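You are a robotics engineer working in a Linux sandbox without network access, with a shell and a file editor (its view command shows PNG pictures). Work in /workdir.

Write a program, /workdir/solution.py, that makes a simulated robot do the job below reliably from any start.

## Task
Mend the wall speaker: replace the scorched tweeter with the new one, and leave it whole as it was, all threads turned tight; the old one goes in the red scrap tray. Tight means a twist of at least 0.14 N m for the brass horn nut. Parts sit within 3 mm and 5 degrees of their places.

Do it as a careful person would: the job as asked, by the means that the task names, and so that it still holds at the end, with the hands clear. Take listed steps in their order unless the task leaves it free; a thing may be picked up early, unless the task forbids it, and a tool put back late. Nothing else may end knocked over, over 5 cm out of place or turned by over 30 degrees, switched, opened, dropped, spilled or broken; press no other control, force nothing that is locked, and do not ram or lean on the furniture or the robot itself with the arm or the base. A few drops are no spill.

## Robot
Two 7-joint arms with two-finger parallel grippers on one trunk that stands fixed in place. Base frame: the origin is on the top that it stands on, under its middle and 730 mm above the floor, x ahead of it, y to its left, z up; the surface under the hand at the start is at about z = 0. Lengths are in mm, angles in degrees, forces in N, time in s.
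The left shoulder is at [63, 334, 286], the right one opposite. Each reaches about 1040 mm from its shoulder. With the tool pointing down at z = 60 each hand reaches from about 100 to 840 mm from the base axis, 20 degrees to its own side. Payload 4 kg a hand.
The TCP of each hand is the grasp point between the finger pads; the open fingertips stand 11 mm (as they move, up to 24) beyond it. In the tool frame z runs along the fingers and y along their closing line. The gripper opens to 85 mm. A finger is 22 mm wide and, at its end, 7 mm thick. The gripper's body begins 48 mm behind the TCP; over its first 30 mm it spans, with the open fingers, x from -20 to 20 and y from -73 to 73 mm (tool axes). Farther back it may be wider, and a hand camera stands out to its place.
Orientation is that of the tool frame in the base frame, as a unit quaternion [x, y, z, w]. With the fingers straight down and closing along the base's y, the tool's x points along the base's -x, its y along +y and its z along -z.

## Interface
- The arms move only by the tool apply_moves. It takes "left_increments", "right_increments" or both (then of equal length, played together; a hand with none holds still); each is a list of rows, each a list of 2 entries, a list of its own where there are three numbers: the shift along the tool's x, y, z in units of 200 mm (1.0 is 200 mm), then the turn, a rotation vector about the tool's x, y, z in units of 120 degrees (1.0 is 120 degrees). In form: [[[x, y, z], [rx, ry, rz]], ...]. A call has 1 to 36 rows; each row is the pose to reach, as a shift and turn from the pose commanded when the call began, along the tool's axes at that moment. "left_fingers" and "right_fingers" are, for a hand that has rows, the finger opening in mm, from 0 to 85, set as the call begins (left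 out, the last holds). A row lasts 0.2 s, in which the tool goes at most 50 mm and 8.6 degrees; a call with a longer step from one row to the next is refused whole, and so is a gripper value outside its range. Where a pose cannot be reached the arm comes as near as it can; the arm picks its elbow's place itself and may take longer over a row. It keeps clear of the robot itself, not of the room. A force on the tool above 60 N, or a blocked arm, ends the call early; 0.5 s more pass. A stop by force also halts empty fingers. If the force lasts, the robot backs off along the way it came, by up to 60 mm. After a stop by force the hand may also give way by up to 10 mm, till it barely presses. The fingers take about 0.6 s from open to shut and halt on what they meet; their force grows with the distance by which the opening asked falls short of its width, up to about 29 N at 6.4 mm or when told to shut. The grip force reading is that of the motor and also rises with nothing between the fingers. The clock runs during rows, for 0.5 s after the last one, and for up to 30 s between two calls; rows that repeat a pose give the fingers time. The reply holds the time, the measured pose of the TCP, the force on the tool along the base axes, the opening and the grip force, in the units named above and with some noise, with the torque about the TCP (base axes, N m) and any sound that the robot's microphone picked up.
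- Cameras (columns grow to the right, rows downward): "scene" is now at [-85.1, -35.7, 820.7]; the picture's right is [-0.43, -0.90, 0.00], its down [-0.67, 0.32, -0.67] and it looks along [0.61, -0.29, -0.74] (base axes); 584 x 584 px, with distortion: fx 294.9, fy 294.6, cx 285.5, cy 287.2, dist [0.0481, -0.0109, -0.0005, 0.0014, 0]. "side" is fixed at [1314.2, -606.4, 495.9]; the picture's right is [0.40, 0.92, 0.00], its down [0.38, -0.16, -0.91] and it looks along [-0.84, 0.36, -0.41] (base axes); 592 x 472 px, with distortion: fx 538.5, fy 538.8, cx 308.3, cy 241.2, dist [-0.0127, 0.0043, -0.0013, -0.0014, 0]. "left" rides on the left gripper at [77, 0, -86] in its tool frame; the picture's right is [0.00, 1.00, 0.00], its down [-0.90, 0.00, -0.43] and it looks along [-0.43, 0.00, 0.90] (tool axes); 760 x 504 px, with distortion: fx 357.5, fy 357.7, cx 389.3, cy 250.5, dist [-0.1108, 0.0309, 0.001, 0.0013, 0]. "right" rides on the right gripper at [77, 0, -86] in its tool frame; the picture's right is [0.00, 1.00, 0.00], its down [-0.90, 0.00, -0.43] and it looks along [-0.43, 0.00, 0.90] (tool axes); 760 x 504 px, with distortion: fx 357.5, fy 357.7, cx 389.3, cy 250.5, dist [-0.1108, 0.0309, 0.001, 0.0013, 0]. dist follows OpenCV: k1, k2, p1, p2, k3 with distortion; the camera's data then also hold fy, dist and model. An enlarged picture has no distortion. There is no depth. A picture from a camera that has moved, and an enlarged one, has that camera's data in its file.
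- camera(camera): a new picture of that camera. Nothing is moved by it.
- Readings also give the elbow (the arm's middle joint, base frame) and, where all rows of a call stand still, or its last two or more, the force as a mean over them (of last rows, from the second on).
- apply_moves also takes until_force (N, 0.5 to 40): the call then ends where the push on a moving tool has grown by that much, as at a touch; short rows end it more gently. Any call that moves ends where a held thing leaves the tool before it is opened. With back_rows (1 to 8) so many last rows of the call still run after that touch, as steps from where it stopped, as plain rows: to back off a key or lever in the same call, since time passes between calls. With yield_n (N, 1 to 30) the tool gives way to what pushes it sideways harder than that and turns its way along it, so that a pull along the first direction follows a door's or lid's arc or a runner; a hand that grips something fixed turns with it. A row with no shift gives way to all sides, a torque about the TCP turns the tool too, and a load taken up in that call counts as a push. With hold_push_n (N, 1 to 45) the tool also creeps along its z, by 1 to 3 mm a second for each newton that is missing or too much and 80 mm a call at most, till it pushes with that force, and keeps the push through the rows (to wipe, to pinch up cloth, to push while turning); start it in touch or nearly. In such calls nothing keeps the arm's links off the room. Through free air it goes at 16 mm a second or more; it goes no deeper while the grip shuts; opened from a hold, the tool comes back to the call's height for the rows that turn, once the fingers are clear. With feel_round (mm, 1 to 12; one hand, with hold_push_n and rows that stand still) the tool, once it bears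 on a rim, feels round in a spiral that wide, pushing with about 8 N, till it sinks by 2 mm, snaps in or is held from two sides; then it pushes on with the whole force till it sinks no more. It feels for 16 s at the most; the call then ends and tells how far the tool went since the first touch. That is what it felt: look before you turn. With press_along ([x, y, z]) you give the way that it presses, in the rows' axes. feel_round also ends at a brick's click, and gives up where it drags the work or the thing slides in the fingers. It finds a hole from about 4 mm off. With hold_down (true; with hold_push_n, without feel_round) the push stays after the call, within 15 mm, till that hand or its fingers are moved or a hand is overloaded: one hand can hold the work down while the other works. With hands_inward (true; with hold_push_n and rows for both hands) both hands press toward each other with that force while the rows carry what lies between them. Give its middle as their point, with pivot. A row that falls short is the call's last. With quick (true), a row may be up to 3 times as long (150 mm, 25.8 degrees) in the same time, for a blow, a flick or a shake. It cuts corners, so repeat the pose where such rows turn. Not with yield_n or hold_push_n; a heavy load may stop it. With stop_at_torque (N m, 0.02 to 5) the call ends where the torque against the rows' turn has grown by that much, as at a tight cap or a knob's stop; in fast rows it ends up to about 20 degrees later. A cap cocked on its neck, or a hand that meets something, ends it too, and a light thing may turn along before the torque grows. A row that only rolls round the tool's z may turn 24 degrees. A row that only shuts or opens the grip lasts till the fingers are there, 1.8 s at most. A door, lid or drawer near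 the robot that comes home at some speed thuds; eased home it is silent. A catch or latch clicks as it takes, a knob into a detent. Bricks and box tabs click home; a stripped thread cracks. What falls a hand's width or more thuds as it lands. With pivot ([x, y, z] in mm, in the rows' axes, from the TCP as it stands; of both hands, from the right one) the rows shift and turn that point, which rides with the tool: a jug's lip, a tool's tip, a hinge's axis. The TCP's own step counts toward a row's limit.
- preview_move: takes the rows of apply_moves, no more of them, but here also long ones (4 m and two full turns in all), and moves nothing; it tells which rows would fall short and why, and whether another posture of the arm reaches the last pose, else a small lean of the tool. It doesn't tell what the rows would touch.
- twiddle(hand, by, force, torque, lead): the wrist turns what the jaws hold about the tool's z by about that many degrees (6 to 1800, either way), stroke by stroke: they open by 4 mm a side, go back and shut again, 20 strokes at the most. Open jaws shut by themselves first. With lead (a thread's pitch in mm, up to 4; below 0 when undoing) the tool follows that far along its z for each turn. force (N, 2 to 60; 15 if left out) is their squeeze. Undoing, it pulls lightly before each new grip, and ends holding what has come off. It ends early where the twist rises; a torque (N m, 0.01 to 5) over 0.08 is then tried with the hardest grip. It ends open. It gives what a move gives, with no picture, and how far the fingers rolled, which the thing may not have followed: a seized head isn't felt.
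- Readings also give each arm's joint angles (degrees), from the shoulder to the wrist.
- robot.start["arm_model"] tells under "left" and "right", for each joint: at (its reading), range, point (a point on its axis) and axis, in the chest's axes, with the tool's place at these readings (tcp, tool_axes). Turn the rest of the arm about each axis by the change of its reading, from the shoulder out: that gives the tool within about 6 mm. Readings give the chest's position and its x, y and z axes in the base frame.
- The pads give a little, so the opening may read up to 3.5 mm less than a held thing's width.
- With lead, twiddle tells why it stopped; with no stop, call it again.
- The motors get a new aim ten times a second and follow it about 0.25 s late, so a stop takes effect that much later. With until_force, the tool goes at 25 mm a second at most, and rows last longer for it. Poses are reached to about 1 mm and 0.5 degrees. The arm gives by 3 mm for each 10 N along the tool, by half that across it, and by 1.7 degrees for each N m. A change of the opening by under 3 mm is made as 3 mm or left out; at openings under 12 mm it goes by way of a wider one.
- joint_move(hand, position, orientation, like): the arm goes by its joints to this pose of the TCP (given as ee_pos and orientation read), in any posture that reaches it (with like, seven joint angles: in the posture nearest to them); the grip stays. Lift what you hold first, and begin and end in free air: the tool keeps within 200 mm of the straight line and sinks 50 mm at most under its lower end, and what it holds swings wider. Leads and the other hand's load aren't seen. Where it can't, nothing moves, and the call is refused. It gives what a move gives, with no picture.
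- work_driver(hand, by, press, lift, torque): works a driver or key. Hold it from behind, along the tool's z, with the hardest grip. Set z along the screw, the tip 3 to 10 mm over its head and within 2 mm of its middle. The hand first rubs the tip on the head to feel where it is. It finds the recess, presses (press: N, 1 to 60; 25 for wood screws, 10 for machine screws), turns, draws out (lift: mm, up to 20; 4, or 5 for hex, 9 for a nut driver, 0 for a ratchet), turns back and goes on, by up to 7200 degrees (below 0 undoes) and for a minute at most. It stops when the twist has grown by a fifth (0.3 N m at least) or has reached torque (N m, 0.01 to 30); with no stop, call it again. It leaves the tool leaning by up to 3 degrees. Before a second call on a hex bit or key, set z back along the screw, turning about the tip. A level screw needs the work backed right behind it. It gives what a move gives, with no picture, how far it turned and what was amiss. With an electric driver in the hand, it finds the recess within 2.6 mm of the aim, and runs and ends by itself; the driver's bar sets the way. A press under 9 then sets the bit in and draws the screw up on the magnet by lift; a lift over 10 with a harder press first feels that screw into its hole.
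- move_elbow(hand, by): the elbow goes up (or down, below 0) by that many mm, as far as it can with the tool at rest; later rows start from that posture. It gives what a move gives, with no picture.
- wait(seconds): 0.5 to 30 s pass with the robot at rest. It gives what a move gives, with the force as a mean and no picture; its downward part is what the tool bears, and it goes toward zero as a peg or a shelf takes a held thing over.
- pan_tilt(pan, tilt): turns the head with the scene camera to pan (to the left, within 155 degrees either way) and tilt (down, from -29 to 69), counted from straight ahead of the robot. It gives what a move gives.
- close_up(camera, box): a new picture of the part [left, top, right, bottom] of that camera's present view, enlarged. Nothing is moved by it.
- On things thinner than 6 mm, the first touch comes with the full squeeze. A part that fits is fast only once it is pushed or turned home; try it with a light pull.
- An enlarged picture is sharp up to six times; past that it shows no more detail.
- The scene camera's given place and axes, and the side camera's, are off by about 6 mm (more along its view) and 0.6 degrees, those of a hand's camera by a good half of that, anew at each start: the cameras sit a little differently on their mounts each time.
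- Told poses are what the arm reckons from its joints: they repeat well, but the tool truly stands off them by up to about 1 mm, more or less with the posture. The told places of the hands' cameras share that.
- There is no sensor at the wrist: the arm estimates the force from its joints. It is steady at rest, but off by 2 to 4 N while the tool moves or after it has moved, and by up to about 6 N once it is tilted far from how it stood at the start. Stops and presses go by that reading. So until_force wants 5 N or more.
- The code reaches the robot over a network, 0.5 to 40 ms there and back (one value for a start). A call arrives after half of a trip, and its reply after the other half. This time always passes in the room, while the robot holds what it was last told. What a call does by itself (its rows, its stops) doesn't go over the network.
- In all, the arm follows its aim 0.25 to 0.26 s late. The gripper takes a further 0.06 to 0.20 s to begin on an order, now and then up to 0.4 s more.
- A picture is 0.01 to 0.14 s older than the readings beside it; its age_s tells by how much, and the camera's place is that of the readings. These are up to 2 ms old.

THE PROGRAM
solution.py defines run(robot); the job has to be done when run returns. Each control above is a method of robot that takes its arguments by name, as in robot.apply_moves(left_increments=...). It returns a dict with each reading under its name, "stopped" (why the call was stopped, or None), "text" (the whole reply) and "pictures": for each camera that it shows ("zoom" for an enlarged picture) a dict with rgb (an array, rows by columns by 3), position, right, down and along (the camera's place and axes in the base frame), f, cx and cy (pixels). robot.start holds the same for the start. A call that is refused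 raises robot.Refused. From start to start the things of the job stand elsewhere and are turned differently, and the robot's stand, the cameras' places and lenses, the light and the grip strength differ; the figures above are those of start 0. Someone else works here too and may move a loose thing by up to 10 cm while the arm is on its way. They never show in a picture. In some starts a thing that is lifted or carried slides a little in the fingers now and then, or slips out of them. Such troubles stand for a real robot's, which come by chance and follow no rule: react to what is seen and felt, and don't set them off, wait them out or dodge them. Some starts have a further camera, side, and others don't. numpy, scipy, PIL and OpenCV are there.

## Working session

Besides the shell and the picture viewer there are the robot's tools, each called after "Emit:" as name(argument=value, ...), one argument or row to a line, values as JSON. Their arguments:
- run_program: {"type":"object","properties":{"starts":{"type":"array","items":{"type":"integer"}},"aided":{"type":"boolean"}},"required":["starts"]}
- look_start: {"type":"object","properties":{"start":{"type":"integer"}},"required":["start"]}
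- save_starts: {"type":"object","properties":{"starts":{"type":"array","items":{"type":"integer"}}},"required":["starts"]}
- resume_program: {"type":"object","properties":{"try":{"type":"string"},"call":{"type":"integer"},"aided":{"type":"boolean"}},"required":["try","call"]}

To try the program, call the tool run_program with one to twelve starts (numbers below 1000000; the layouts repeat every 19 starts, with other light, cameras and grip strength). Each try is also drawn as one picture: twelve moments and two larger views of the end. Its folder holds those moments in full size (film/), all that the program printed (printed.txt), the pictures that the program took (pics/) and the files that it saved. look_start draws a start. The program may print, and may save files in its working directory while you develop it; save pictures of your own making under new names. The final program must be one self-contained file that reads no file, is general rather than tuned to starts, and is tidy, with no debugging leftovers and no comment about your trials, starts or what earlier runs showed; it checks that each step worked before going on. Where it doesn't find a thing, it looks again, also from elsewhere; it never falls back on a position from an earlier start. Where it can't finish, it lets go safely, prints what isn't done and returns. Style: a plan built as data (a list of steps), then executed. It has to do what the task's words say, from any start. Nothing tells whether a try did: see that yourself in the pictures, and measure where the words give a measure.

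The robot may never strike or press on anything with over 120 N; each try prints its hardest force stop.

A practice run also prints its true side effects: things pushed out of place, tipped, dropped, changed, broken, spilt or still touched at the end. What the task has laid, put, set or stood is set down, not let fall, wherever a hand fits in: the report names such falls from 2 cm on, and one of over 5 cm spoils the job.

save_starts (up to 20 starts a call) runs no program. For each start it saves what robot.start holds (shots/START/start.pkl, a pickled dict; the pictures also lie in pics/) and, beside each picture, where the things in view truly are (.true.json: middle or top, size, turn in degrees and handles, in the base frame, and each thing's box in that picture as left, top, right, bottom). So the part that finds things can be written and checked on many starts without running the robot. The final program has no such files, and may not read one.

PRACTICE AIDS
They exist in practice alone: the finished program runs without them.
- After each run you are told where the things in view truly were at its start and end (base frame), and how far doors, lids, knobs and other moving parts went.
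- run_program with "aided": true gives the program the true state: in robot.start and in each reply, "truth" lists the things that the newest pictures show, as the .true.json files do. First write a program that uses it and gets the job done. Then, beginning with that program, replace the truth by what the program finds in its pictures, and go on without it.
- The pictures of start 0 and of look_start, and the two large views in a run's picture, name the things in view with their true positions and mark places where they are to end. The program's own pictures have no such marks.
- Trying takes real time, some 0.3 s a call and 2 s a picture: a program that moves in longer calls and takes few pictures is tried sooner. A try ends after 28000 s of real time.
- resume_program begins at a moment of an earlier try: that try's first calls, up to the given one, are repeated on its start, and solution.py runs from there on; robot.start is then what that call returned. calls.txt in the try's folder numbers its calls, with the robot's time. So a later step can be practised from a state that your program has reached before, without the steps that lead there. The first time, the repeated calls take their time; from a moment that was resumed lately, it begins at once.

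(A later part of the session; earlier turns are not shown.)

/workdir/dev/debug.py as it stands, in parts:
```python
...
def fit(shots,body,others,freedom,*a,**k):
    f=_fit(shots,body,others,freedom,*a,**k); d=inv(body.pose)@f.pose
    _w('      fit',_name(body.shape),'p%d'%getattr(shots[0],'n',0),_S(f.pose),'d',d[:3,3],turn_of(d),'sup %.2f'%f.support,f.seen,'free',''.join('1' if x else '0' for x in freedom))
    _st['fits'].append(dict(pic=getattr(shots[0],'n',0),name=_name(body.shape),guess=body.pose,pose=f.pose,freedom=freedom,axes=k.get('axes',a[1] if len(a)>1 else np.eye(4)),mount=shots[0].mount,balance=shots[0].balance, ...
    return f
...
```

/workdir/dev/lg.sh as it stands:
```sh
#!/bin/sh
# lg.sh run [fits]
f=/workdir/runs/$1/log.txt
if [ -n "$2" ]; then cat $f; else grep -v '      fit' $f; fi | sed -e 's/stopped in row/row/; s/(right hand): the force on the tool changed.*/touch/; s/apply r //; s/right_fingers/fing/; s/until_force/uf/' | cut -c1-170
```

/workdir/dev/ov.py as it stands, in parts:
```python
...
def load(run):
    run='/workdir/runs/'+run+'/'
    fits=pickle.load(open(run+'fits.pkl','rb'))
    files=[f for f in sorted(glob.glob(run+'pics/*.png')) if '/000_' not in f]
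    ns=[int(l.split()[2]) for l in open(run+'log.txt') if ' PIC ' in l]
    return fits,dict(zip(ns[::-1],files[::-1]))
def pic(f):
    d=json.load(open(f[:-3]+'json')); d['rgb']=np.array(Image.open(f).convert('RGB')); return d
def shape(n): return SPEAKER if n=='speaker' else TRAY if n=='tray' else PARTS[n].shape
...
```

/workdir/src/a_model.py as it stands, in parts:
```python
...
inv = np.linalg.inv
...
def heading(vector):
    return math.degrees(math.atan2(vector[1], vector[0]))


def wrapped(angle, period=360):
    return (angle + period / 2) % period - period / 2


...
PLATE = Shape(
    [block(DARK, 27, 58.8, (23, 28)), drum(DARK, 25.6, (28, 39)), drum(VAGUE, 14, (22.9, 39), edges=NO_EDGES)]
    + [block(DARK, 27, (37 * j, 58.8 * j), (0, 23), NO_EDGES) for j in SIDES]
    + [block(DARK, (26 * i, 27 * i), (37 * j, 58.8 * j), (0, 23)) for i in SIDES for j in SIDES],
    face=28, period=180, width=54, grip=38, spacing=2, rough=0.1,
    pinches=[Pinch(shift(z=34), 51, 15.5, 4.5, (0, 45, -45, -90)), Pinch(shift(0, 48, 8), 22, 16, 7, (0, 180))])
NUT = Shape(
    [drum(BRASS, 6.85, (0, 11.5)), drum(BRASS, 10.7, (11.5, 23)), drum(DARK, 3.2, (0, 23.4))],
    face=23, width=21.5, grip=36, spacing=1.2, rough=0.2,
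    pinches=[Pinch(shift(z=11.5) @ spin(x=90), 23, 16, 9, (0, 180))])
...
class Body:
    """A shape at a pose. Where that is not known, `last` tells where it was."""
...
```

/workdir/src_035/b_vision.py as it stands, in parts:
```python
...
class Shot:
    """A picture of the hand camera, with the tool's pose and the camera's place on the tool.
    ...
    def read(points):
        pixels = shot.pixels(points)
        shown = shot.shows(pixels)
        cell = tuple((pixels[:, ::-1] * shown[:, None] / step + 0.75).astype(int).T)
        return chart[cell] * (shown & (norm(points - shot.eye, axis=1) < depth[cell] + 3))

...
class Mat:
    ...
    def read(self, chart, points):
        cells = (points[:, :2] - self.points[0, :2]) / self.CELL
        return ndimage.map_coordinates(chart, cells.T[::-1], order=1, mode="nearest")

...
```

View /workdir/runs/039_start142/film.png

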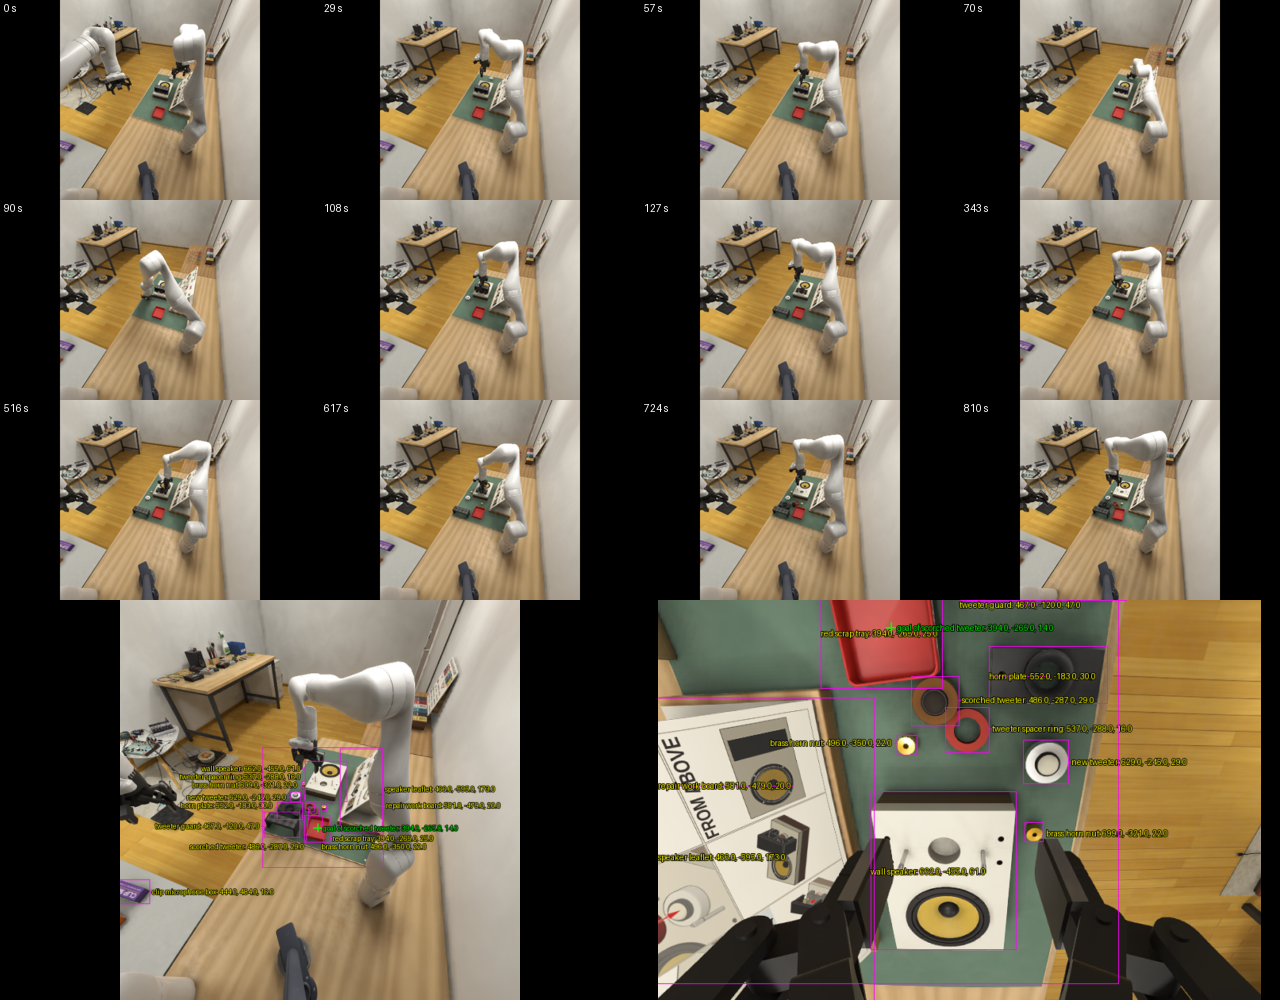

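```bash
cd /workdir && sh dev/lg.sh 039_start148 | awk '/=== step 13/{f=1} f' | grep -v PIC | head -100 | cut -c1-140
```

```text
=== step 13 call 378
> screw_on second nut
> approach second nut
> best_grasp second nut
      pinch 0 [122.8 45.5 46.0 y-90.0 t0.0 0.0] 46 cpu 0.1
  c379 t1159 [123.0 45.8 146.1 y-89.8 t-0.1 -0.0] o46.4 F [1.7, 0.1, -1.1] q3 -2 q5 1 q7 46 {'fing': 46.0}  
  c381 t1161 [123.1 45.8 77.5 y-89.8 t-0.1 -0.0] o46.4 F [0.4, -0.2, -0.4] q3 -2 q5 1 q7 46   
  c383 t1162 [123.0 45.4 75.8 y-89.8 t-0.1 -0.0] o46.0 F [0.1, -0.5, -1.0] q3 -2 q5 1 q7 46   
  c384 t1165 [122.7 45.5 46.1 y-89.8 t-0.1 -0.0] o46.0 F [0.3, 0.2, 1.3] q3 -1 q5 2 q7 46 {'uf': 6}  
> close_on second nut
  c386 t1166 [122.6 45.4 46.1 y-89.8 t-0.1 -0.0] o21.6 F [0.4, 0.3, 0.9] q3 -1 q5 2 q7 46 {'fing': 0.0}  
     grip [ 0.2   0.1  36.23] lean 0.1 seen [ 0.31  0.09 35.95]
  c388 t1168 [123.0 45.2 58.0 y-89.8 t-0.1 -0.0] o21.6 F [-0.5, 0.2, -1.1] q3 -2 q5 2 q7 46 {'uf': 25}  
> insert second nut
  c389 t1169 [123.2 45.3 123.0 y-89.8 t0.0 0.0] o0.0 F [0.6, -0.2, -1.0] q3 -2 q5 1 q7 46  STOP row 4 (right hand): the held thing left the 
!  insert Trouble('the part has slipped from the fingers')
!  screw_on Trouble('the part has slipped from the fingers')
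> recover second nut
  c390 t1171 wait r [123.0 45.2 122.7 y-89.8 t-0.1 -0.0] o0.0 F [0.7, 0.2, -0.4] q3 -2 q5 1 q7 46 {'seconds': 1}  
> let_go
  c391 t1172 [123.0 45.2 122.6 y-89.8 t-0.1 -0.0] o14.0 F [0.7, 0.2, -0.4] q3 -2 q5 1 q7 46 {'fing': 14.0}  
  c392 t1173 [123.9 45.5 153.2 y-89.8 t-0.1 -0.0] o14.0 F [0.7, -0.5, -0.6] q3 -3 q5 1 q7 46   
  c393 t1175 [123.7 45.7 198.3 y-89.8 t-0.1 -0.0] o14.0 F [1.2, -1.2, -1.7] q3 -3 q5 1 q7 46   
  c394 t1177 [0.6 0.7 290.5 y-89.7 t-0.1 -0.0] o85.2 F [0.1, 0.6, -0.8] q3 -2 q5 1 q7 52 {'fing': 85.0}  
=== step 13 call 395
> screw_on second nut
> approach second nut
> search second nut
  c396 t1178 [53.9 46.2 250.4 y-90.2 t-0.0 0.1] o85.2 F [1.7, 1.0, -1.2] q3 -2 q5 1 q7 52 {'fing': 85.0}  
  c398 t1180 [193.2 46.0 249.7 y-90.2 t-0.0 0.1] o85.2 F [0.9, -0.7, -0.8] q3 -5 q5 1 q7 39 {'fing': 85.0}  
  c400 t1187 [96.3 31.7 142.9 y-90.2 t-0.0 0.1] o85.2 F [-0.3, 0.9, -0.3] q3 -3 q5 2 q7 46 {'fing': 85.0}  
  c402 t1188 [237.2 31.6 142.3 y-90.2 t-0.0 0.1] o85.2 F [-0.5, -0.8, 1.2] q3 -5 q5 3 q7 31 {'fing': 85.0}  
      found [166.6 31.5 21.5 y92.9 t0.2 -0.2] tilt 180 low 9.8 cpu 9.3
> best_grasp second nut
      pinch 0 [166.9 31.5 36.9 y0.1 t-30.2 -0.2] 46 cpu 1.8
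  c404 t1196 [237.4 31.1 210.5 y-90.2 t0.1 0.0] o85.2 F [0.6, -0.1, -0.7] q3 -6 q5 2 q7 32   
  c405 t1198 joint r [217.4 31.1 209.8 y0.2 t-30.3 -0.2] o85.2 F [-0.3, 0.0, -0.7] q3 -2 q5 43 q7 73   
  c406 t1200 [217.7 31.5 123.1 y0.3 t-30.3 -0.3] o46.4 F [-0.8, 0.9, 1.3] q3 4 q5 57 q7 53 {'fing': 46.0}  
  c408 t1202 [182.9 31.0 64.2 y0.2 t-30.3 -0.2] o46.4 F [0.1, -0.5, 0.8] q3 12 q5 75 q7 37   
  c410 t1203 [181.6 31.3 63.1 y0.3 t-30.3 -0.2] o46.4 F [0.5, -0.6, 0.2] q3 13 q5 76 q7 37   
  c411 t1206 [166.4 31.4 36.9 y0.3 t-30.3 -0.3] o46.4 F [-0.8, -0.2, 0.1] q3 18 q5 88 q7 25 {'uf': 6}  
  c413 t1208 [186.3 31.5 71.9 y0.3 t-30.3 -0.2] o46.4 F [1.0, 0.8, -0.4] q3 12 q5 72 q7 40   
> approach second nut
> search second nut
  c414 t1210 [186.8 30.8 209.7 y0.3 t-30.3 -0.2] o46.4 F [0.6, -0.7, -0.5] q3 -3 q5 44 q7 77   
  c415 t1213 joint r [96.6 31.4 250.0 y-89.9 t-0.0 0.1] o46.4 F [0.2, -1.0, -0.1] q3 1 q5 0 q7 49   
  c416 t1214 [96.6 31.4 250.1 y-89.9 t-0.0 0.1] o85.2 F [0.4, -1.0, 0.1] q3 1 q5 0 q7 49 {'fing': 85.0}  
  c418 t1216 [235.9 32.0 249.6 y-89.9 t-0.0 0.1] o85.2 F [1.1, -0.9, -0.7] q3 -3 q5 0 q7 33 {'fing': 85.0}  
  c420 t1223 [96.3 31.4 142.1 y-89.9 t-0.0 0.1] o85.2 F [0.1, -0.3, 0.6] q3 0 q5 0 q7 48 {'fing': 85.0}  
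  c422 t1225 [237.2 31.7 142.2 y-89.9 t-0.0 0.1] o85.2 F [1.6, -0.5, 0.0] q3 -1 q5 1 q7 33 {'fing': 85.0}  
      found [166.7 31.4 21.6 y84.4 t0.1 -0.1] tilt 180 low 9.9 cpu 10.0
> best_grasp second nut
      pinch 0 [167.0 31.4 37.0 y0.1 t-30.1 -0.1] 46 cpu 1.9
  c424 t1233 [236.4 31.2 210.2 y-89.9 t0.2 0.2] o85.2 F [0.5, 0.0, -0.7] q3 -2 q5 0 q7 33   
  c425 t1236 joint r [217.1 30.9 210.3 y0.0 t-29.8 0.1] o85.2 F [-1.0, -0.6, 0.3] q3 -1 q5 42 q7 74   
  c426 t1237 [217.2 31.3 123.4 y0.0 t-29.8 0.1] o46.4 F [-0.4, -0.4, 1.3] q3 3 q5 57 q7 53 {'fing': 46.0}  
  c428 t1238 [183.0 31.5 64.0 y0.0 t-30.2 -0.1] o46.4 F [-1.2, 0.7, 0.7] q3 13 q5 75 q7 37   
  c430 t1240 [181.4 31.0 62.9 y-0.0 t-30.3 -0.1] o46.4 F [-1.0, -0.2, 0.8] q3 13 q5 75 q7 37   
  c431 t1243 [166.1 30.8 37.3 y0.1 t-30.3 -0.1] o46.4 F [-0.9, -0.4, 1.6] q3 17 q5 87 q7 25 {'uf': 6}  
  c433 t1245 [185.5 31.3 71.9 y-0.1 t-30.3 0.0] o46.4 F [-0.5, 0.4, -0.1] q3 12 q5 72 q7 40   
> approach second nut
> search second nut
  c434 t1247 [187.0 31.6 209.8 y-0.0 t-30.2 -0.0] o46.4 F [-0.3, -1.1, 0.6] q3 -3 q5 44 q7 76   
  c435 t1250 joint r [96.0 30.8 250.0 y-89.9 t-0.2 0.2] o46.4 F [-1.3, -0.2, -1.2] q3 0 q5 0 q7 48   
  c436 t1251 [96.1 30.8 249.8 y-89.9 t-0.2 0.2] o85.2 F [-1.3, -0.2, -1.2] q3 0 q5 0 q7 48 {'fing': 85.0}  
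  c438 t1253 [236.2 31.3 250.2 y-89.9 t-0.2 0.2] o85.2 F [0.7, -0.1, 0.5] q3 -3 q5 1 q7 33 {'fing': 85.0}  
  c440 t1260 [96.6 30.9 141.9 y-89.9 t0.1 0.0] o85.2 F [0.7, 0.3, -0.1] q3 -1 q5 0 q7 48 {'fing': 85.0}  
  c442 t1262 [236.8 31.3 141.9 y-89.9 t0.1 0.0] o85.2 F [0.9, -0.3, 1.0] q3 -2 q5 1 q7 33 {'fing': 85.0}  
      found [166.6 31.5 21.3 y47.5 t0.1 0.3] tilt 180 low 9.6 cpu 9.9
> best_grasp second nut
      pinch 0 [166.8 31.6 36.7 y-0.1 t-29.7 0.1] 46 cpu 1.8
  c444 t1269 [237.2 31.5 210.0 y-89.9 t0.3 -0.0] o85.2 F [-0.5, -1.3, 0.3] q3 -3 q5 0 q7 33   
  c445 t1272 joint r [216.9 31.7 209.9 y-0.1 t-29.7 0.1] o85.2 F [-1.3, -0.9, 0.4] q3 -1 q5 41 q7 74   
  c446 t1274 [216.5 32.2 123.7 y-0.1 t-29.7 0.0] o46.4 F [-0.4, 0.4, 1.7] q3 2 q5 56 q7 54 {'fing': 46.0}  
  c448 t1275 [181.8 31.3 64.9 y-0.1 t-29.7 0.1] o46.4 F [-1.2, -0.4, 0.4] q3 13 q5 73 q7 39   
  c450 t1276 [180.8 31.2 62.6 y-0.1 t-29.7 0.0] o46.4 F [-1.2, -0.3, 0.3] q3 13 q5 74 q7 38   
  c451 t1280 [166.5 30.9 36.8 y-0.1 t-29.7 0.0] o46.4 F [-0.7, -0.4, 2.0] q3 18 q5 86 q7 27 {'uf': 6}  
  c453 t1282 [185.8 30.8 71.9 y-0.1 t-29.7 0.1] o46.4 F [-0.1, -1.0, -0.9] q3 12 q5 71 q7 41   
> approach second nut
> search second nut
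  c454 t1283 [185.9 31.5 210.3 y-0.1 t-29.7 0.1] o46.4 F [0.0, -1.3, 0.2] q3 -3 q5 43 q7 78   
  c455 t1286 joint r [95.9 31.2 250.2 y-89.8 t0.1 -0.1] o46.4 F [-0.6, 1.1, -1.2] q3 0 q5 0 q7 49   
  c456 t1288 [95.9 31.2 250.2 y-89.8 t0.1 -0.1] o85.2 F [-0.6, 1.1, -1.2] q3 0 q5 0 q7 49 {'fing': 85.0}  
  c458 t1289 [235.9 31.7 250.0 y-89.8 t0.1 -0.1] o85.2 F [0.8, -0.5, -0.6] q3 -3 q5 0 q7 34 {'fing': 85.0}  
  c460 t1296 [96.3 31.7 141.3 y-89.8 t0.1 -0.1] o85.2 F [1.0, -0.5, 0.8] q3 0 q5 0 q7 48 {'fing': 85.0}  
  c462 t1298 [236.8 32.0 142.1 y-89.8 t0.1 -0.1] o85.2 F [0.8, -0.8, 0.2] q3 -2 q5 1 q7 33 {'fing': 85.0}  
      found [166.7 31.6 21.2 y-13.4 t0.3 0.1] tilt 180 low 9.4 cpu 8.5
> best_grasp second nut
      pinch 0 [166.9 31.6 36.6 y-0.1 t-29.7 0.2] 46 cpu 1.8
  c464 t1305 [236.9 31.1 210.4 y-89.8 t0.3 -0.0] o85.2 F [-0.4, -0.8, -0.2] q3 -2 q5 0 q7 34   
  c465 t1307 joint r [216.9 32.2 210.4 y0.1 t-29.8 0.1] o85.2 F [-1.2, -0.3, -0.1] q3 -2 q5 42 q7 74   
  c466 t1309 [216.7 32.3 123.1 y0.1 t-29.8 0.1] o46.4 F [0.1, 0.1, 1.1] q3 3 q5 57 q7 54 {'fing': 46.0}  
  c468 t1310 [181.5 30.4 64.5 y0.1 t-29.8 0.1] o46.4 F [-0.9, 0.0, 0.8] q3 12 q5 75 q7 38   
  c470 t1312 [180.3 31.0 62.4 y0.1 t-29.8 0.1] o46.4 F [-0.8, -0.4, 1.3] q3 13 q5 76 q7 37   
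  c471 t1315 [165.3 31.0 36.4 y0.1 t-29.8 0.1] o46.4 F [-0.3, 0.0, 0.4] q3 18 q5 88 q7 25 {'uf': 6}  
  c473 t1317 [185.8 31.1 71.5 y-0.0 t-29.7 0.3] o46.4 F [-0.5, -0.3, -0.2] q3 12 q5 72 q7 40   
!  screw_on Trouble('the hand does not get round the second nut')
> recover second nut
  c474 t1318 wait r [185.8 31.1 71.0 y0.1 t-29.8 0.1] o46.4 F [-0.4, -0.3, 0.0] q3 12 q5 72 q7 40 {'seconds': 1}  
> let_go
```

View /workdir/runs/039_start148/film.png

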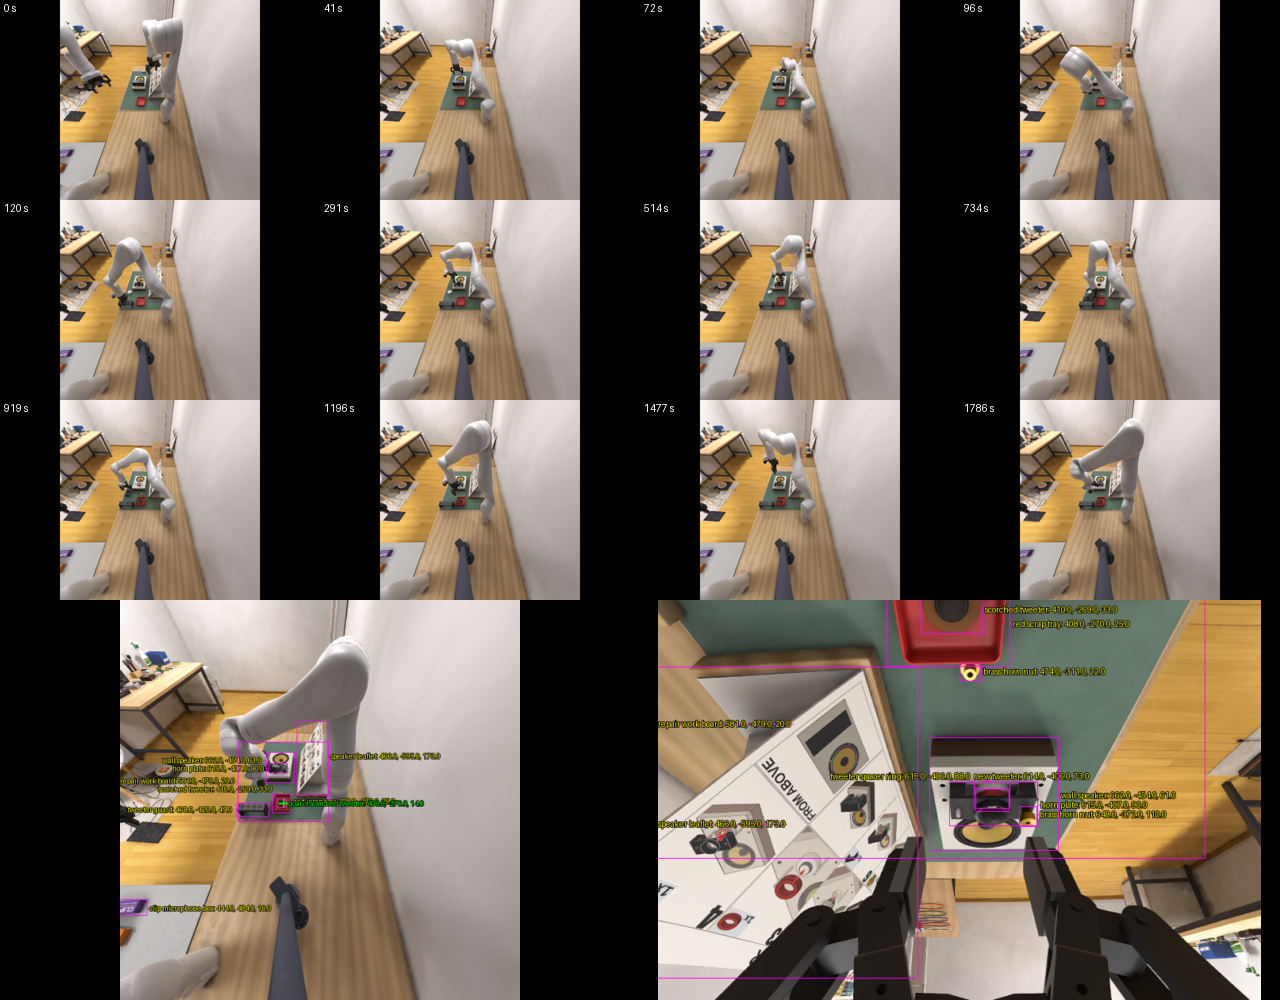

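```bash
cd /workdir && sh dev/lg.sh 039_start148 f | awk '/c406 /{f=1} /c413 /{f=0} f' | cut -c1-170; cat dev/one.py; ls runs/039_start148/pics | sed -n '100,110p'
```

```text
  c406 t1200 [217.7 31.5 123.1 y0.3 t-30.3 -0.3] o46.4 F [-0.8, 0.9, 1.3] q3 4 q5 57 q7 53 {'fing': 46.0}  
  c407 PIC 111 zoom 1.0
      fit first nut p111 [166.7 30.9 33.2 y90.0 t0.2 -0.2] d [-0.59  0.06 -0.  ] [ 0. -0. -0.] sup 1.00 51 free 110001
  c408 t1202 [182.9 31.0 64.2 y0.2 t-30.3 -0.2] o46.4 F [0.1, -0.5, 0.8] q3 12 q5 75 q7 37   
  c409 PIC 112 zoom 1.0
      fit first nut p112 [166.1 31.3 33.2 y90.0 t0.2 -0.2] d [ 0.37 -0.56  0.  ] [ 0. -0.  0.] sup 1.00 28 free 110001
  c410 t1203 [181.6 31.3 63.1 y0.3 t-30.3 -0.2] o46.4 F [0.5, -0.6, 0.2] q3 13 q5 76 q7 37   
  c411 t1206 [166.4 31.4 36.9 y0.3 t-30.3 -0.3] o46.4 F [-0.8, -0.2, 0.1] q3 18 q5 88 q7 25 {'uf': 6}  
  c412 PIC 113 zoom 1.0
      fit first nut p113 [166.1 31.3 33.2 y90.0 t0.2 -0.2] d [ 0. -0.  0.] [ 0. -0.  0.] sup 0.00 0 free 110001
# one.py run name pic[:idx] ... : enlarged overlay of the logged fit (first or idx-th for that picture)
import sys
exec(open('/workdir/dev/ov.py').read().split("if __name__")[0])
def crop(run,name,n,idx=0,W=420):
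    fits,files=load(run); fs=[f for f in fits if f['pic']==n and f['name']==name]
    f=fs[idx] if idx is not None else max(fs,key=lambda f:f['support'])
    shot=Shot(pic(files[n]),f['mount'],f['balance'],f['opening']); sh=shape(name); others=[Body(shape(a),p) for a,p in f['others']]
    im=np.ascontiguousarray((255*(pic(files[n])['rgb'][:,:,::-1]/255.)**.75).astype(np.uint8))
    b=Body(sh,f['pose']); px=shot.pixels(b.points); c=px.mean(0); k=min(8,.75*W/np.ptp(px,axis=0).max())
    out=cv2.warpAffine(im,np.array([[k,0,W/2-k*c[0]],[0,k,W/2-k*c[1]]]),(W,W),flags=cv2.INTER_CUBIC)
    m=find_edges(shot,b,others,2); q=shot.pixels(carried(b.pose,sh.edges[m.keep,:3])); ok=m.found&(norm(q-m.target,axis=1)<1.5*shot.zoom)
    for x,o,te in zip((q-c)*k+W/2,ok,m.telling): cv2.circle(out,tuple(int(v) for v in x),2,((0,255,0) if o else (0,0,255)) if te else (255,200,0),-1)
    cv2.putText(out,'%s %d %.2f'%(run[-3:],n,f['support']),(5,20),0,.6,(0,255,255),2); return out
ims=[]
for a in sys.argv[1:]:
    run,name,ns=a.split(':')
    for n in ns.split(','): ims.append(crop(run,name.replace('_',' '),int(n.rstrip('b')),None if n.endswith('b') else 0))
while len(ims)%3: ims.append(ims[0]*0)
cv2.imwrite('/workdir/pics/ov.png',np.vstack([np.hstack(ims[i:i+3]) for i in range(0,len(ims),3)]))
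218_right.png
220_right.json
220_right.png
224_right.json
224_right.png
226_zoom.json
226_zoom.png
231_zoom.json
231_zoom.png
239_right.json
239_right.png
```

```bash
cd /workdir && ls runs/039_start148/pics | grep -E '^41[0-9]|^40[5-9]'; python - <<'X'
import cv2,glob
f=sorted(glob.glob('/workdir/runs/039_start148/pics/41[0-3]_right.png')+glob.glob('/workdir/runs/039_start148/pics/409_right.png'))
print(f)
import numpy as np
cv2.imwrite('/workdir/pics/ov.png',np.hstack([cv2.imread(x) for x in f[:2]]))
X
```

```text
414_right.json
414_right.png
416_right.json
416_right.png
418_right.json
418_right.png
[]Traceback (most recent call last):
  File "<stdin>", line 5, in <module>
    return _nx.concatenate(arrs, 1, dtype=dtype, casting=casting)
           ~~~~~~~~~~~~~~~^^^^^^^^^^^^^^^^^^^^^^^^^^^^^^^^^^^^^^^
ValueError: need at least one array to concatenate
```

View /workdir/pics/ov.png

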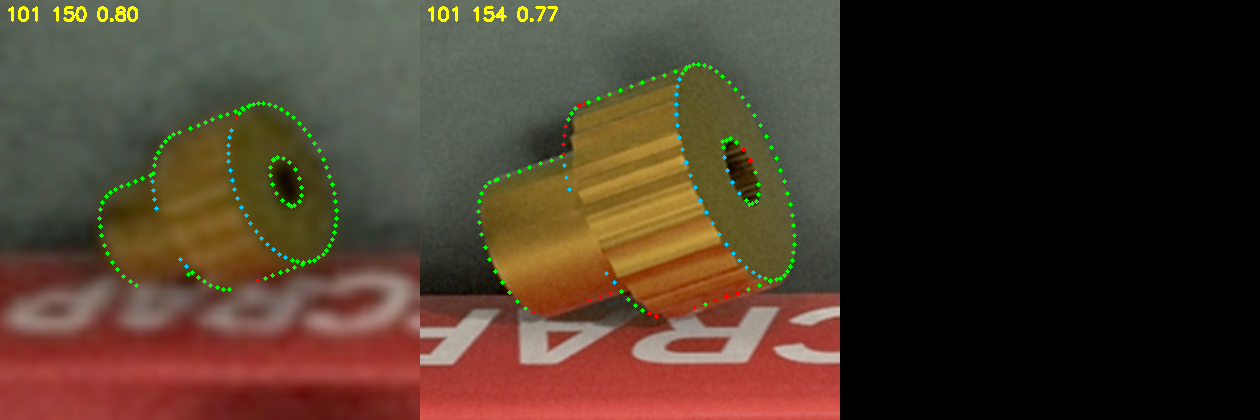

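```bash
cd /workdir && for r in 149 151; do echo == $r; sh dev/lg.sh 039_start$r f | awk '/=== step 11/{f=1} /=== step 12/{f=0} f' | grep -v PIC | cut -c1-150 | tail -32; done; echo; sh dev/lg.sh 039_start140 | awk '/PRACTICE DROP guard/{f=1} f' | grep -E 'found|pinch|DROP|free_spot|tool' | cut -c1-150;  sh dev/lg.sh 039_start151 | awk '/=== step 6/{f=1} /=== step 7/{f=0} f' | grep -E 'found|pinch|DROP|free_spot|tool' | cut -c1-150
```

```text
== 149
> best_grasp horn plate
      pinch 0 [138.8 -20.0 48.0 y-90.1 t0.0 0.0] 78 cpu 0.2
  c433 t1100 [138.4 -19.5 147.9 y-90.1 t0.1 0.0] o78.0 F [-1.4, -0.5, -1.0] q3 -2 q5 1 q7 39 {'fing': 78.0}  
      fit horn plate p128 [138.9 -19.8 10.0 y-0.2 t-0.0 -0.0] d [0.02 0.16 0.  ] [ 0.   -0.   -0.08] sup 0.82 178 free 110001
  c435 t1101 [138.5 -19.9 79.3 y-90.1 t0.1 0.0] o78.0 F [-1.4, 0.6, -0.8] q3 -2 q5 1 q7 39   
      fit horn plate p129 [139.0 -19.5 10.0 y-0.2 t-0.0 -0.0] d [0.1  0.27 0.  ] [ 0.   -0.   -0.06] sup 0.84 169 free 110001
  c437 t1103 [138.4 -19.7 77.5 y-90.1 t0.1 0.0] o78.0 F [-1.9, 0.4, -1.3] q3 -2 q5 1 q7 39   
  c438 t1106 [138.3 -19.8 47.4 y-90.1 t0.1 0.0] o78.0 F [-0.7, 0.7, 0.0] q3 -2 q5 2 q7 39 {'uf': 6}  
      fit horn plate p130 [138.8 -19.6 10.0 y-0.2 t-0.0 -0.0] d [-0.17 -0.04  0.  ] [-0.    0.    0.02] sup 0.92 172 free 110001
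> close_on horn plate
  c440 t1108 [138.5 -19.7 47.7 y-90.1 t0.0 0.0] o54.0 F [-1.4, -0.6, 0.1] q3 -2 q5 2 q7 39 {'fing': 0.0}  
      fit horn plate p131 [138.2 -19.4 10.0 y-0.2 t-0.0 -0.0] d [-0.29  0.2   0.  ] [ 0.   -0.   -0.02] sup 0.91 137 free 110001
      fit horn plate p131 [138.2 -19.5 10.2 y-0.2 t0.0 -0.0] d [-0.01 -0.1   0.24] [-0.03 -0.   -0.01] sup 0.91 138 free 111011
     grip [-0.33  0.16 37.7 ] lean 0.0 seen [-0.23  0.17 37.46]
  c442 t1110 [138.7 -19.5 60.0 y-90.1 t0.1 0.0] o54.0 F [-0.7, -0.8, -4.6] q3 -2 q5 2 q7 39 {'uf': 25}  
> insert horn plate
  c443 t1112 [139.0 -19.7 169.4 y-90.1 t0.1 0.0] o54.0 F [0.1, 0.8, -2.5] q3 -3 q5 1 q7 39   
  c444 t1114 [-0.4 -0.7 170.4 y-90.1 t0.1 0.0] o54.0 F [-3.2, 1.4, -2.2] q3 0 q5 0 q7 52   
      fit speaker p132 [0.2 -0.0 10.0 y0.0 t0.0 0.0] d [ 0.21 -0.03  0.  ] [0.   0.   0.01] sup 1.00 231 free 110001
> check_grip
     grip [-0.33  0.16 37.7 ] lean 0.0 seen [-0.23  0.17 37.46]
  c447 t1116 [-0.3 -0.6 153.3 y-90.1 t0.1 0.0] o54.0 F [-2.2, 0.0, 0.2] q3 0 q5 0 q7 52   
  c448 t1121 [-0.8 -0.5 107.6 y-90.1 t0.1 0.0] o54.0 F [-3.2, 0.5, 4.3] q3 0 q5 0 q7 52 {'uf': 5} STOP row 21 touch
  c449 t1122 [-0.5 -0.3 107.7 y-89.8 t-0.0 0.1] o54.0 F [-3.2, -0.2, 0.5] q3 0 q5 0 q7 52 {'uf': 5} STOP row 2 touch
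  c450 t1124 [-0.4 -0.4 107.7 y-89.8 t0.1 0.0] o54.0 F [-1.6, -0.2, 0.6] q3 0 q5 0 q7 52   
> let_go
  c451 t1126 [-0.4 -0.4 107.6 y-89.8 t0.1 0.0] o68.0 F [-1.8, -0.2, 0.4] q3 0 q5 0 q7 52 {'fing': 68.0}  
  c452 t1127 [-0.2 -0.5 137.8 y-89.8 t0.1 0.1] o68.0 F [-1.5, 0.8, -1.1] q3 0 q5 0 q7 52   
  c453 t1128 [-0.1 -0.1 182.8 y-89.8 t0.1 0.0] o68.0 F [-2.2, 0.1, -3.2] q3 -1 q5 0 q7 52   
> check_seated horn plate
      fit speaker p134 [-0.2 -0.1 10.0 y-0.0 t0.0 0.0] d [-0.25 -0.08  0.  ] [ 0.    0.   -0.01] sup 1.00 263 free 110001
      fit horn plate p134 [0.2 -0.2 70.1 y0.1 t0.1 -0.1] d [ 0.17 -0.2   0.11] [-0.05 -0.06  0.12] sup 0.99 209 free 111111
== 151
  c337 t909 joint r [123.6 -33.9 209.4 y-0.6 t0.0 -0.3] o63.7 F [-1.5, -0.4, -2.7] q3 -2 q5 1 q7 128   
  c338 t910 [124.0 -34.3 148.1 y-0.6 t0.0 -0.3] o78.4 F [0.4, 1.5, -0.5] q3 -1 q5 1 q7 129 {'fing': 78.0}  
      fit horn plate p92 [123.0 -33.7 10.0 y89.4 t-0.0 -0.0] d [0.45 0.78 0.  ] [-0.    0.   -0.15] sup 0.85 150 free 110001
  c340 t912 [122.8 -33.6 79.5 y-0.6 t0.0 -0.3] o78.4 F [-0.3, -0.4, -0.6] q3 -2 q5 2 q7 128   
      fit horn plate p93 [122.8 -34.0 10.0 y89.7 t-0.0 -0.0] d [-0.32  0.17  0.  ] [ 0.   -0.    0.28] sup 0.85 127 free 110001
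  c342 t913 [122.4 -33.9 78.3 y-0.1 t0.1 -0.1] o78.4 F [-0.5, 0.7, -1.8] q3 -2 q5 2 q7 128   
  c343 t916 [122.5 -34.2 47.6 y-0.1 t0.1 -0.1] o78.4 F [1.1, -0.4, -0.5] q3 -2 q5 2 q7 128 {'uf': 6}  
      fit horn plate p94 [122.6 -33.6 10.0 y89.6 t-0.0 -0.0] d [0.36 0.18 0.  ] [-0.    0.   -0.08] sup 0.89 119 free 110001
> close_on horn plate
  c345 t918 [122.4 -34.2 47.9 y-0.1 t0.1 -0.1] o53.9 F [1.3, 0.1, -0.5] q3 -2 q5 2 q7 128 {'fing': 0.0}  
      fit horn plate p95 [122.6 -33.9 10.0 y89.6 t0.0 -0.0] d [ 0.2  -0.03  0.  ] [ 0.   -0.    0.02] sup 0.91 92 free 110001
      fit horn plate p95 [122.9 -33.9 10.1 y89.6 t0.0 -0.4] d [-0.01 -0.24  0.1 ] [-0.35 -0.   -0.  ] sup 0.92 92 free 111011
     grip [ 0.4  -0.01 38.05] lean 0.3 seen [ 0.64 -0.   37.96]
  c347 t920 [122.6 -34.1 59.9 y-0.1 t-0.1 -0.2] o53.9 F [1.2, 0.8, -3.9] q3 -2 q5 2 q7 128 {'uf': 25}  
> insert horn plate
  c348 t922 [122.6 -34.5 170.0 y-0.1 t-0.1 -0.2] o53.9 F [0.8, 0.5, -4.5] q3 -2 q5 2 q7 129   
  c349 t926 [-1.0 0.5 170.9 y-89.5 t-0.1 -0.3] o53.9 F [-0.2, 2.4, -2.6] q3 21 q5 -15 q7 64   
      fit speaker p96 [0.1 -0.0 10.0 y0.0 t0.0 0.0] d [ 0.14 -0.04  0.  ] [0. 0. 0.] sup 1.00 232 free 110001
> check_grip
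     grip [ 0.4  -0.01 38.05] lean 0.3 seen [ 0.64 -0.   37.96]
  c352 t927 [-0.5 1.1 154.0 y-89.5 t-0.1 -0.3] o53.9 F [0.9, 0.4, -0.8] q3 20 q5 -15 q7 64   
  c353 t928 [0.0 -0.0 153.8 y-89.5 t-0.1 -0.3] o53.9 F [1.1, -0.3, -0.8] q3 20 q5 -15 q7 64   
  c354 t933 [-0.6 -0.0 108.2 y-89.5 t-0.0 -0.3] o53.9 F [-1.5, 0.0, 0.1] q3 19 q5 -16 q7 65 {'uf': 5} STOP row 20 touch
  c355 t934 [-0.6 -0.1 108.2 y-89.9 t0.0 -0.4] o53.9 F [-1.4, 0.7, -0.5] q3 19 q5 -16 q7 64 {'uf': 5} STOP row 2 touch
  c356 t937 [-0.8 -0.0 108.2 y-89.9 t0.0 -0.4] o53.9 F [-0.4, 0.6, -1.0] q3 19 q5 -16 q7 64   
> let_go
  c357 t938 [-0.8 -0.0 108.1 y-89.9 t0.0 -0.4] o67.5 F [-0.7, 0.3, -0.6] q3 19 q5 -16 q7 64 {'fing': 68.0}  
  c358 t939 [-0.7 0.3 138.3 y-89.9 t0.0 -0.4] o67.5 F [-0.1, 0.9, -3.6] q3 19 q5 -15 q7 64   
  c359 t941 [-0.6 -0.4 183.2 y-89.9 t0.0 -0.4] o67.5 F [1.1, 0.8, -2.7] q3 20 q5 -13 q7 62   
> check_seated horn plate
      fit speaker p98 [0.1 0.1 10.0 y-0.0 t0.0 0.0] d [0.14 0.06 0.  ] [ 0.  0. -0.] sup 1.00 269 free 110001
      fit horn plate p98 [-0.5 -0.8 69.9 y-0.1 t0.1 -0.1] d [-0.47 -0.85 -0.07] [-0.14 -0.12 -0.14] sup 1.00 212 free 111111

## PRACTICE DROP guard [216.2 -69.4 144.8 y-0.1 t0.1 -0.1]
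      found [293.6 -89.6 39.1 y-41.3 t-88.4 -0.1] tilt 88 low 13.2 cpu 6.8
      pinch 1 [333.1 -31.7 52.6 y-36.7 t-33.4 0.1] 33 cpu 0.1
> free_spot guard
      [108.9 0.3 10.0 y180.0 t0.0 0.0] tool [122.7 -69.8 48.3 y179.8 t54.9 -0.3] cpu 4.9
      pinch 0 [108.6 0.4 85.0 y-89.5 t0.0 0.0] 66 cpu 0.1
      pinch 0 [0.0 0.0 108.0 y-90.0 t0.0 0.0] 69 cpu 0.0
> free_spot horn plate
      [203.3 -113.3 10.0 y-0.0 t0.0 0.0] tool [203.2 -113.5 48.4 y-90.1 t-0.4 0.2] cpu 0.6
```

```bash
cd /workdir && sed -n 1,25p dev/ov.py; cat > dev/pl.py <<'X'
import sys,glob,os
exec(open('/workdir/dev/ov.py').read().split("if __name__")[0])
for d in sorted(glob.glob('/workdir/runs/03[569]_*')):
    run=os.path.basename(d)
    try: fits,files=load(run)
    except Exception as e: print(run,e); continue
    out=[]
    for f in fits:
        if f['name']=='first nut' and tuple(f['freedom'])==(3,0.3,10,10,10,5):
            shot=Shot(pic(files[f['pic']]),f['mount'],f['balance'],f['opening'])
            oth=dict((a,p) for a,p in f['others']); sp=oth['speaker']
            others=[Body(shape(a),p) for a,p in f['others'] if a!='horn plate']+[Body(NUT,f['guess'])]
            r=fit([shot],Body(PLATE,oth['horn plate']),others,(3,3,0,0,0,3)); e=inv(sp)@r.pose
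            out.append('%5.1f %5.1f y%5.1f s%.2f'%(e[0,3],e[1,3],wrapped(heading(e[:3,0]),180),r.support))
    print(run,' | '.join(out))
X
python dev/pl.py
```

```text
# ov.py run pic[,pic..] : overlay the fits of these pictures
import sys,pickle,json,glob
exec(''.join(open('/workdir/src/'+f).read() for f in ('a_model.py','b_vision.py')))
from PIL import Image
def load(run):
    run='/workdir/runs/'+run+'/'
    fits=pickle.load(open(run+'fits.pkl','rb'))
    files=[f for f in sorted(glob.glob(run+'pics/*.png')) if '/000_' not in f]
    ns=[int(l.split()[2]) for l in open(run+'log.txt') if ' PIC ' in l]
    return fits,dict(zip(ns[::-1],files[::-1]))
def pic(f):
    d=json.load(open(f[:-3]+'json')); d['rgb']=np.array(Image.open(f).convert('RGB')); return d
def shape(n): return SPEAKER if n=='speaker' else TRAY if n=='tray' else PARTS[n].shape
def draw(shot,name,P,im,col,others=()):
    s=shape(name); q=carried(P,s.edges[:,:3]); d=cast(shot.eye,q,[*others,Body(s,P),shot.hand])[0]; ok=d>norm(q-shot.eye,axis=1)-1.5
    for x in shot.pixels(q[ok]): cv2.circle(im,tuple(int(v*16) for v in x),12,col,-1,cv2.LINE_AA,4)
if __name__=='__main__':
    fits,files=load(sys.argv[1]); ims=[]
    for n in map(int,sys.argv[2].split(',')):
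        im=np.ascontiguousarray((255*(pic(files[n])['rgb'][:,:,::-1]/255.)**.75).astype(np.uint8))
        fs=[f for f in fits if f['pic']==n]
        for name in {f['name'] for f in fs}:
            if len(sys.argv)>3: break
            f=max((f for f in fs if f['name']==name),key=lambda f:f['support'])
            draw(Shot(pic(files[n]),f['mount'],f['balance'],f['opening']),name,f['pose'],im,(0,255,0) if f['support']>.55 else (0,0,255))
035_start101  -1.0   1.2 y  0.2 s0.76 |  -0.8   1.2 y  0.0 s1.00
035_start117   0.0  -0.2 y  0.0 s0.76 |  -0.0  -0.5 y  0.1 s0.99
035_start118  -0.1  -0.1 y  0.3 s0.75 |  -0.1  -0.3 y  0.3 s1.00
035_start121  -0.9   1.2 y  0.0 s0.76 |  -0.8   0.9 y -0.0 s0.99
035_start122  -0.1   0.0 y -0.5 s0.76 |  -0.2  -0.3 y -0.5 s0.99
035_start123  -0.8  -0.2 y  0.4 s0.76 |  -0.8  -0.3 y  0.3 s1.00
035_start124  -0.0   0.5 y  0.0 s0.78 |   0.0   0.6 y  0.0 s1.00
035_start125  -0.1   0.2 y  0.1 s0.77 |  -0.2  -0.0 y  0.1 s1.00
035_start126  -0.1  -0.1 y  0.1 s0.75 |   0.1  -0.4 y -0.0 s1.00
035_start127  -1.1   0.9 y  0.1 s0.76 |  -1.0   0.6 y  0.0 s0.99
036_start128  -0.9   1.2 y  0.1 s0.76 |  -0.9   0.9 y -0.0 s1.00
036_start129   0.5   0.7 y  0.1 s0.77 |   0.4   0.4 y  0.2 s1.00
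036_start130  -1.0   1.2 y -0.0 s0.74 |  -1.0   0.6 y -0.0 s1.00
036_start131  -0.2  -0.5 y -0.1 s0.78 |  -0.3  -0.7 y  0.0 s1.00
036_start132 
036_start133   0.6  -0.2 y  0.0 s0.77 |   0.6  -0.3 y  0.1 s1.00
036_start134  -0.6   1.1 y -0.0 s0.75 |  -0.5   1.2 y  0.1 s0.99
036_start136  -0.8   1.0 y  0.0 s0.76 |  -0.9   1.2 y  0.0 s1.00
036_start138 
036_start139  -0.8  -0.3 y  0.6 s0.76 |  -0.6  -0.9 y  0.4 s1.00
039_start140   0.7   0.8 y -0.4 s0.77 |   0.6   0.5 y -0.5 s0.98
039_start142 
039_start143  -0.3   0.1 y  0.1 s0.77 |  -0.2  -0.2 y  0.1 s1.00
039_start144  -0.8  -0.3 y  0.2 s0.78 |  -0.7  -0.6 y  0.1 s1.00
039_start145  -0.2  -0.8 y  0.1 s0.78 |  -0.1  -1.1 y  0.0 s1.00
039_start147   0.5   0.0 y  0.0 s0.77 |   0.5   0.1 y  0.0 s1.00
039_start148  -0.7   0.4 y -0.0 s0.75
039_start149  -1.2   1.2 y  0.1 s0.76 |  -1.1   1.0 y -0.1 s1.00
039_start150  -0.3  -0.2 y -0.1 s0.76 |  -0.3  -0.2 y -0.1 s1.00
039_start151  -1.0   1.2 y  0.1 s0.75 |  -0.8   1.0 y  0.0 s1.00
```

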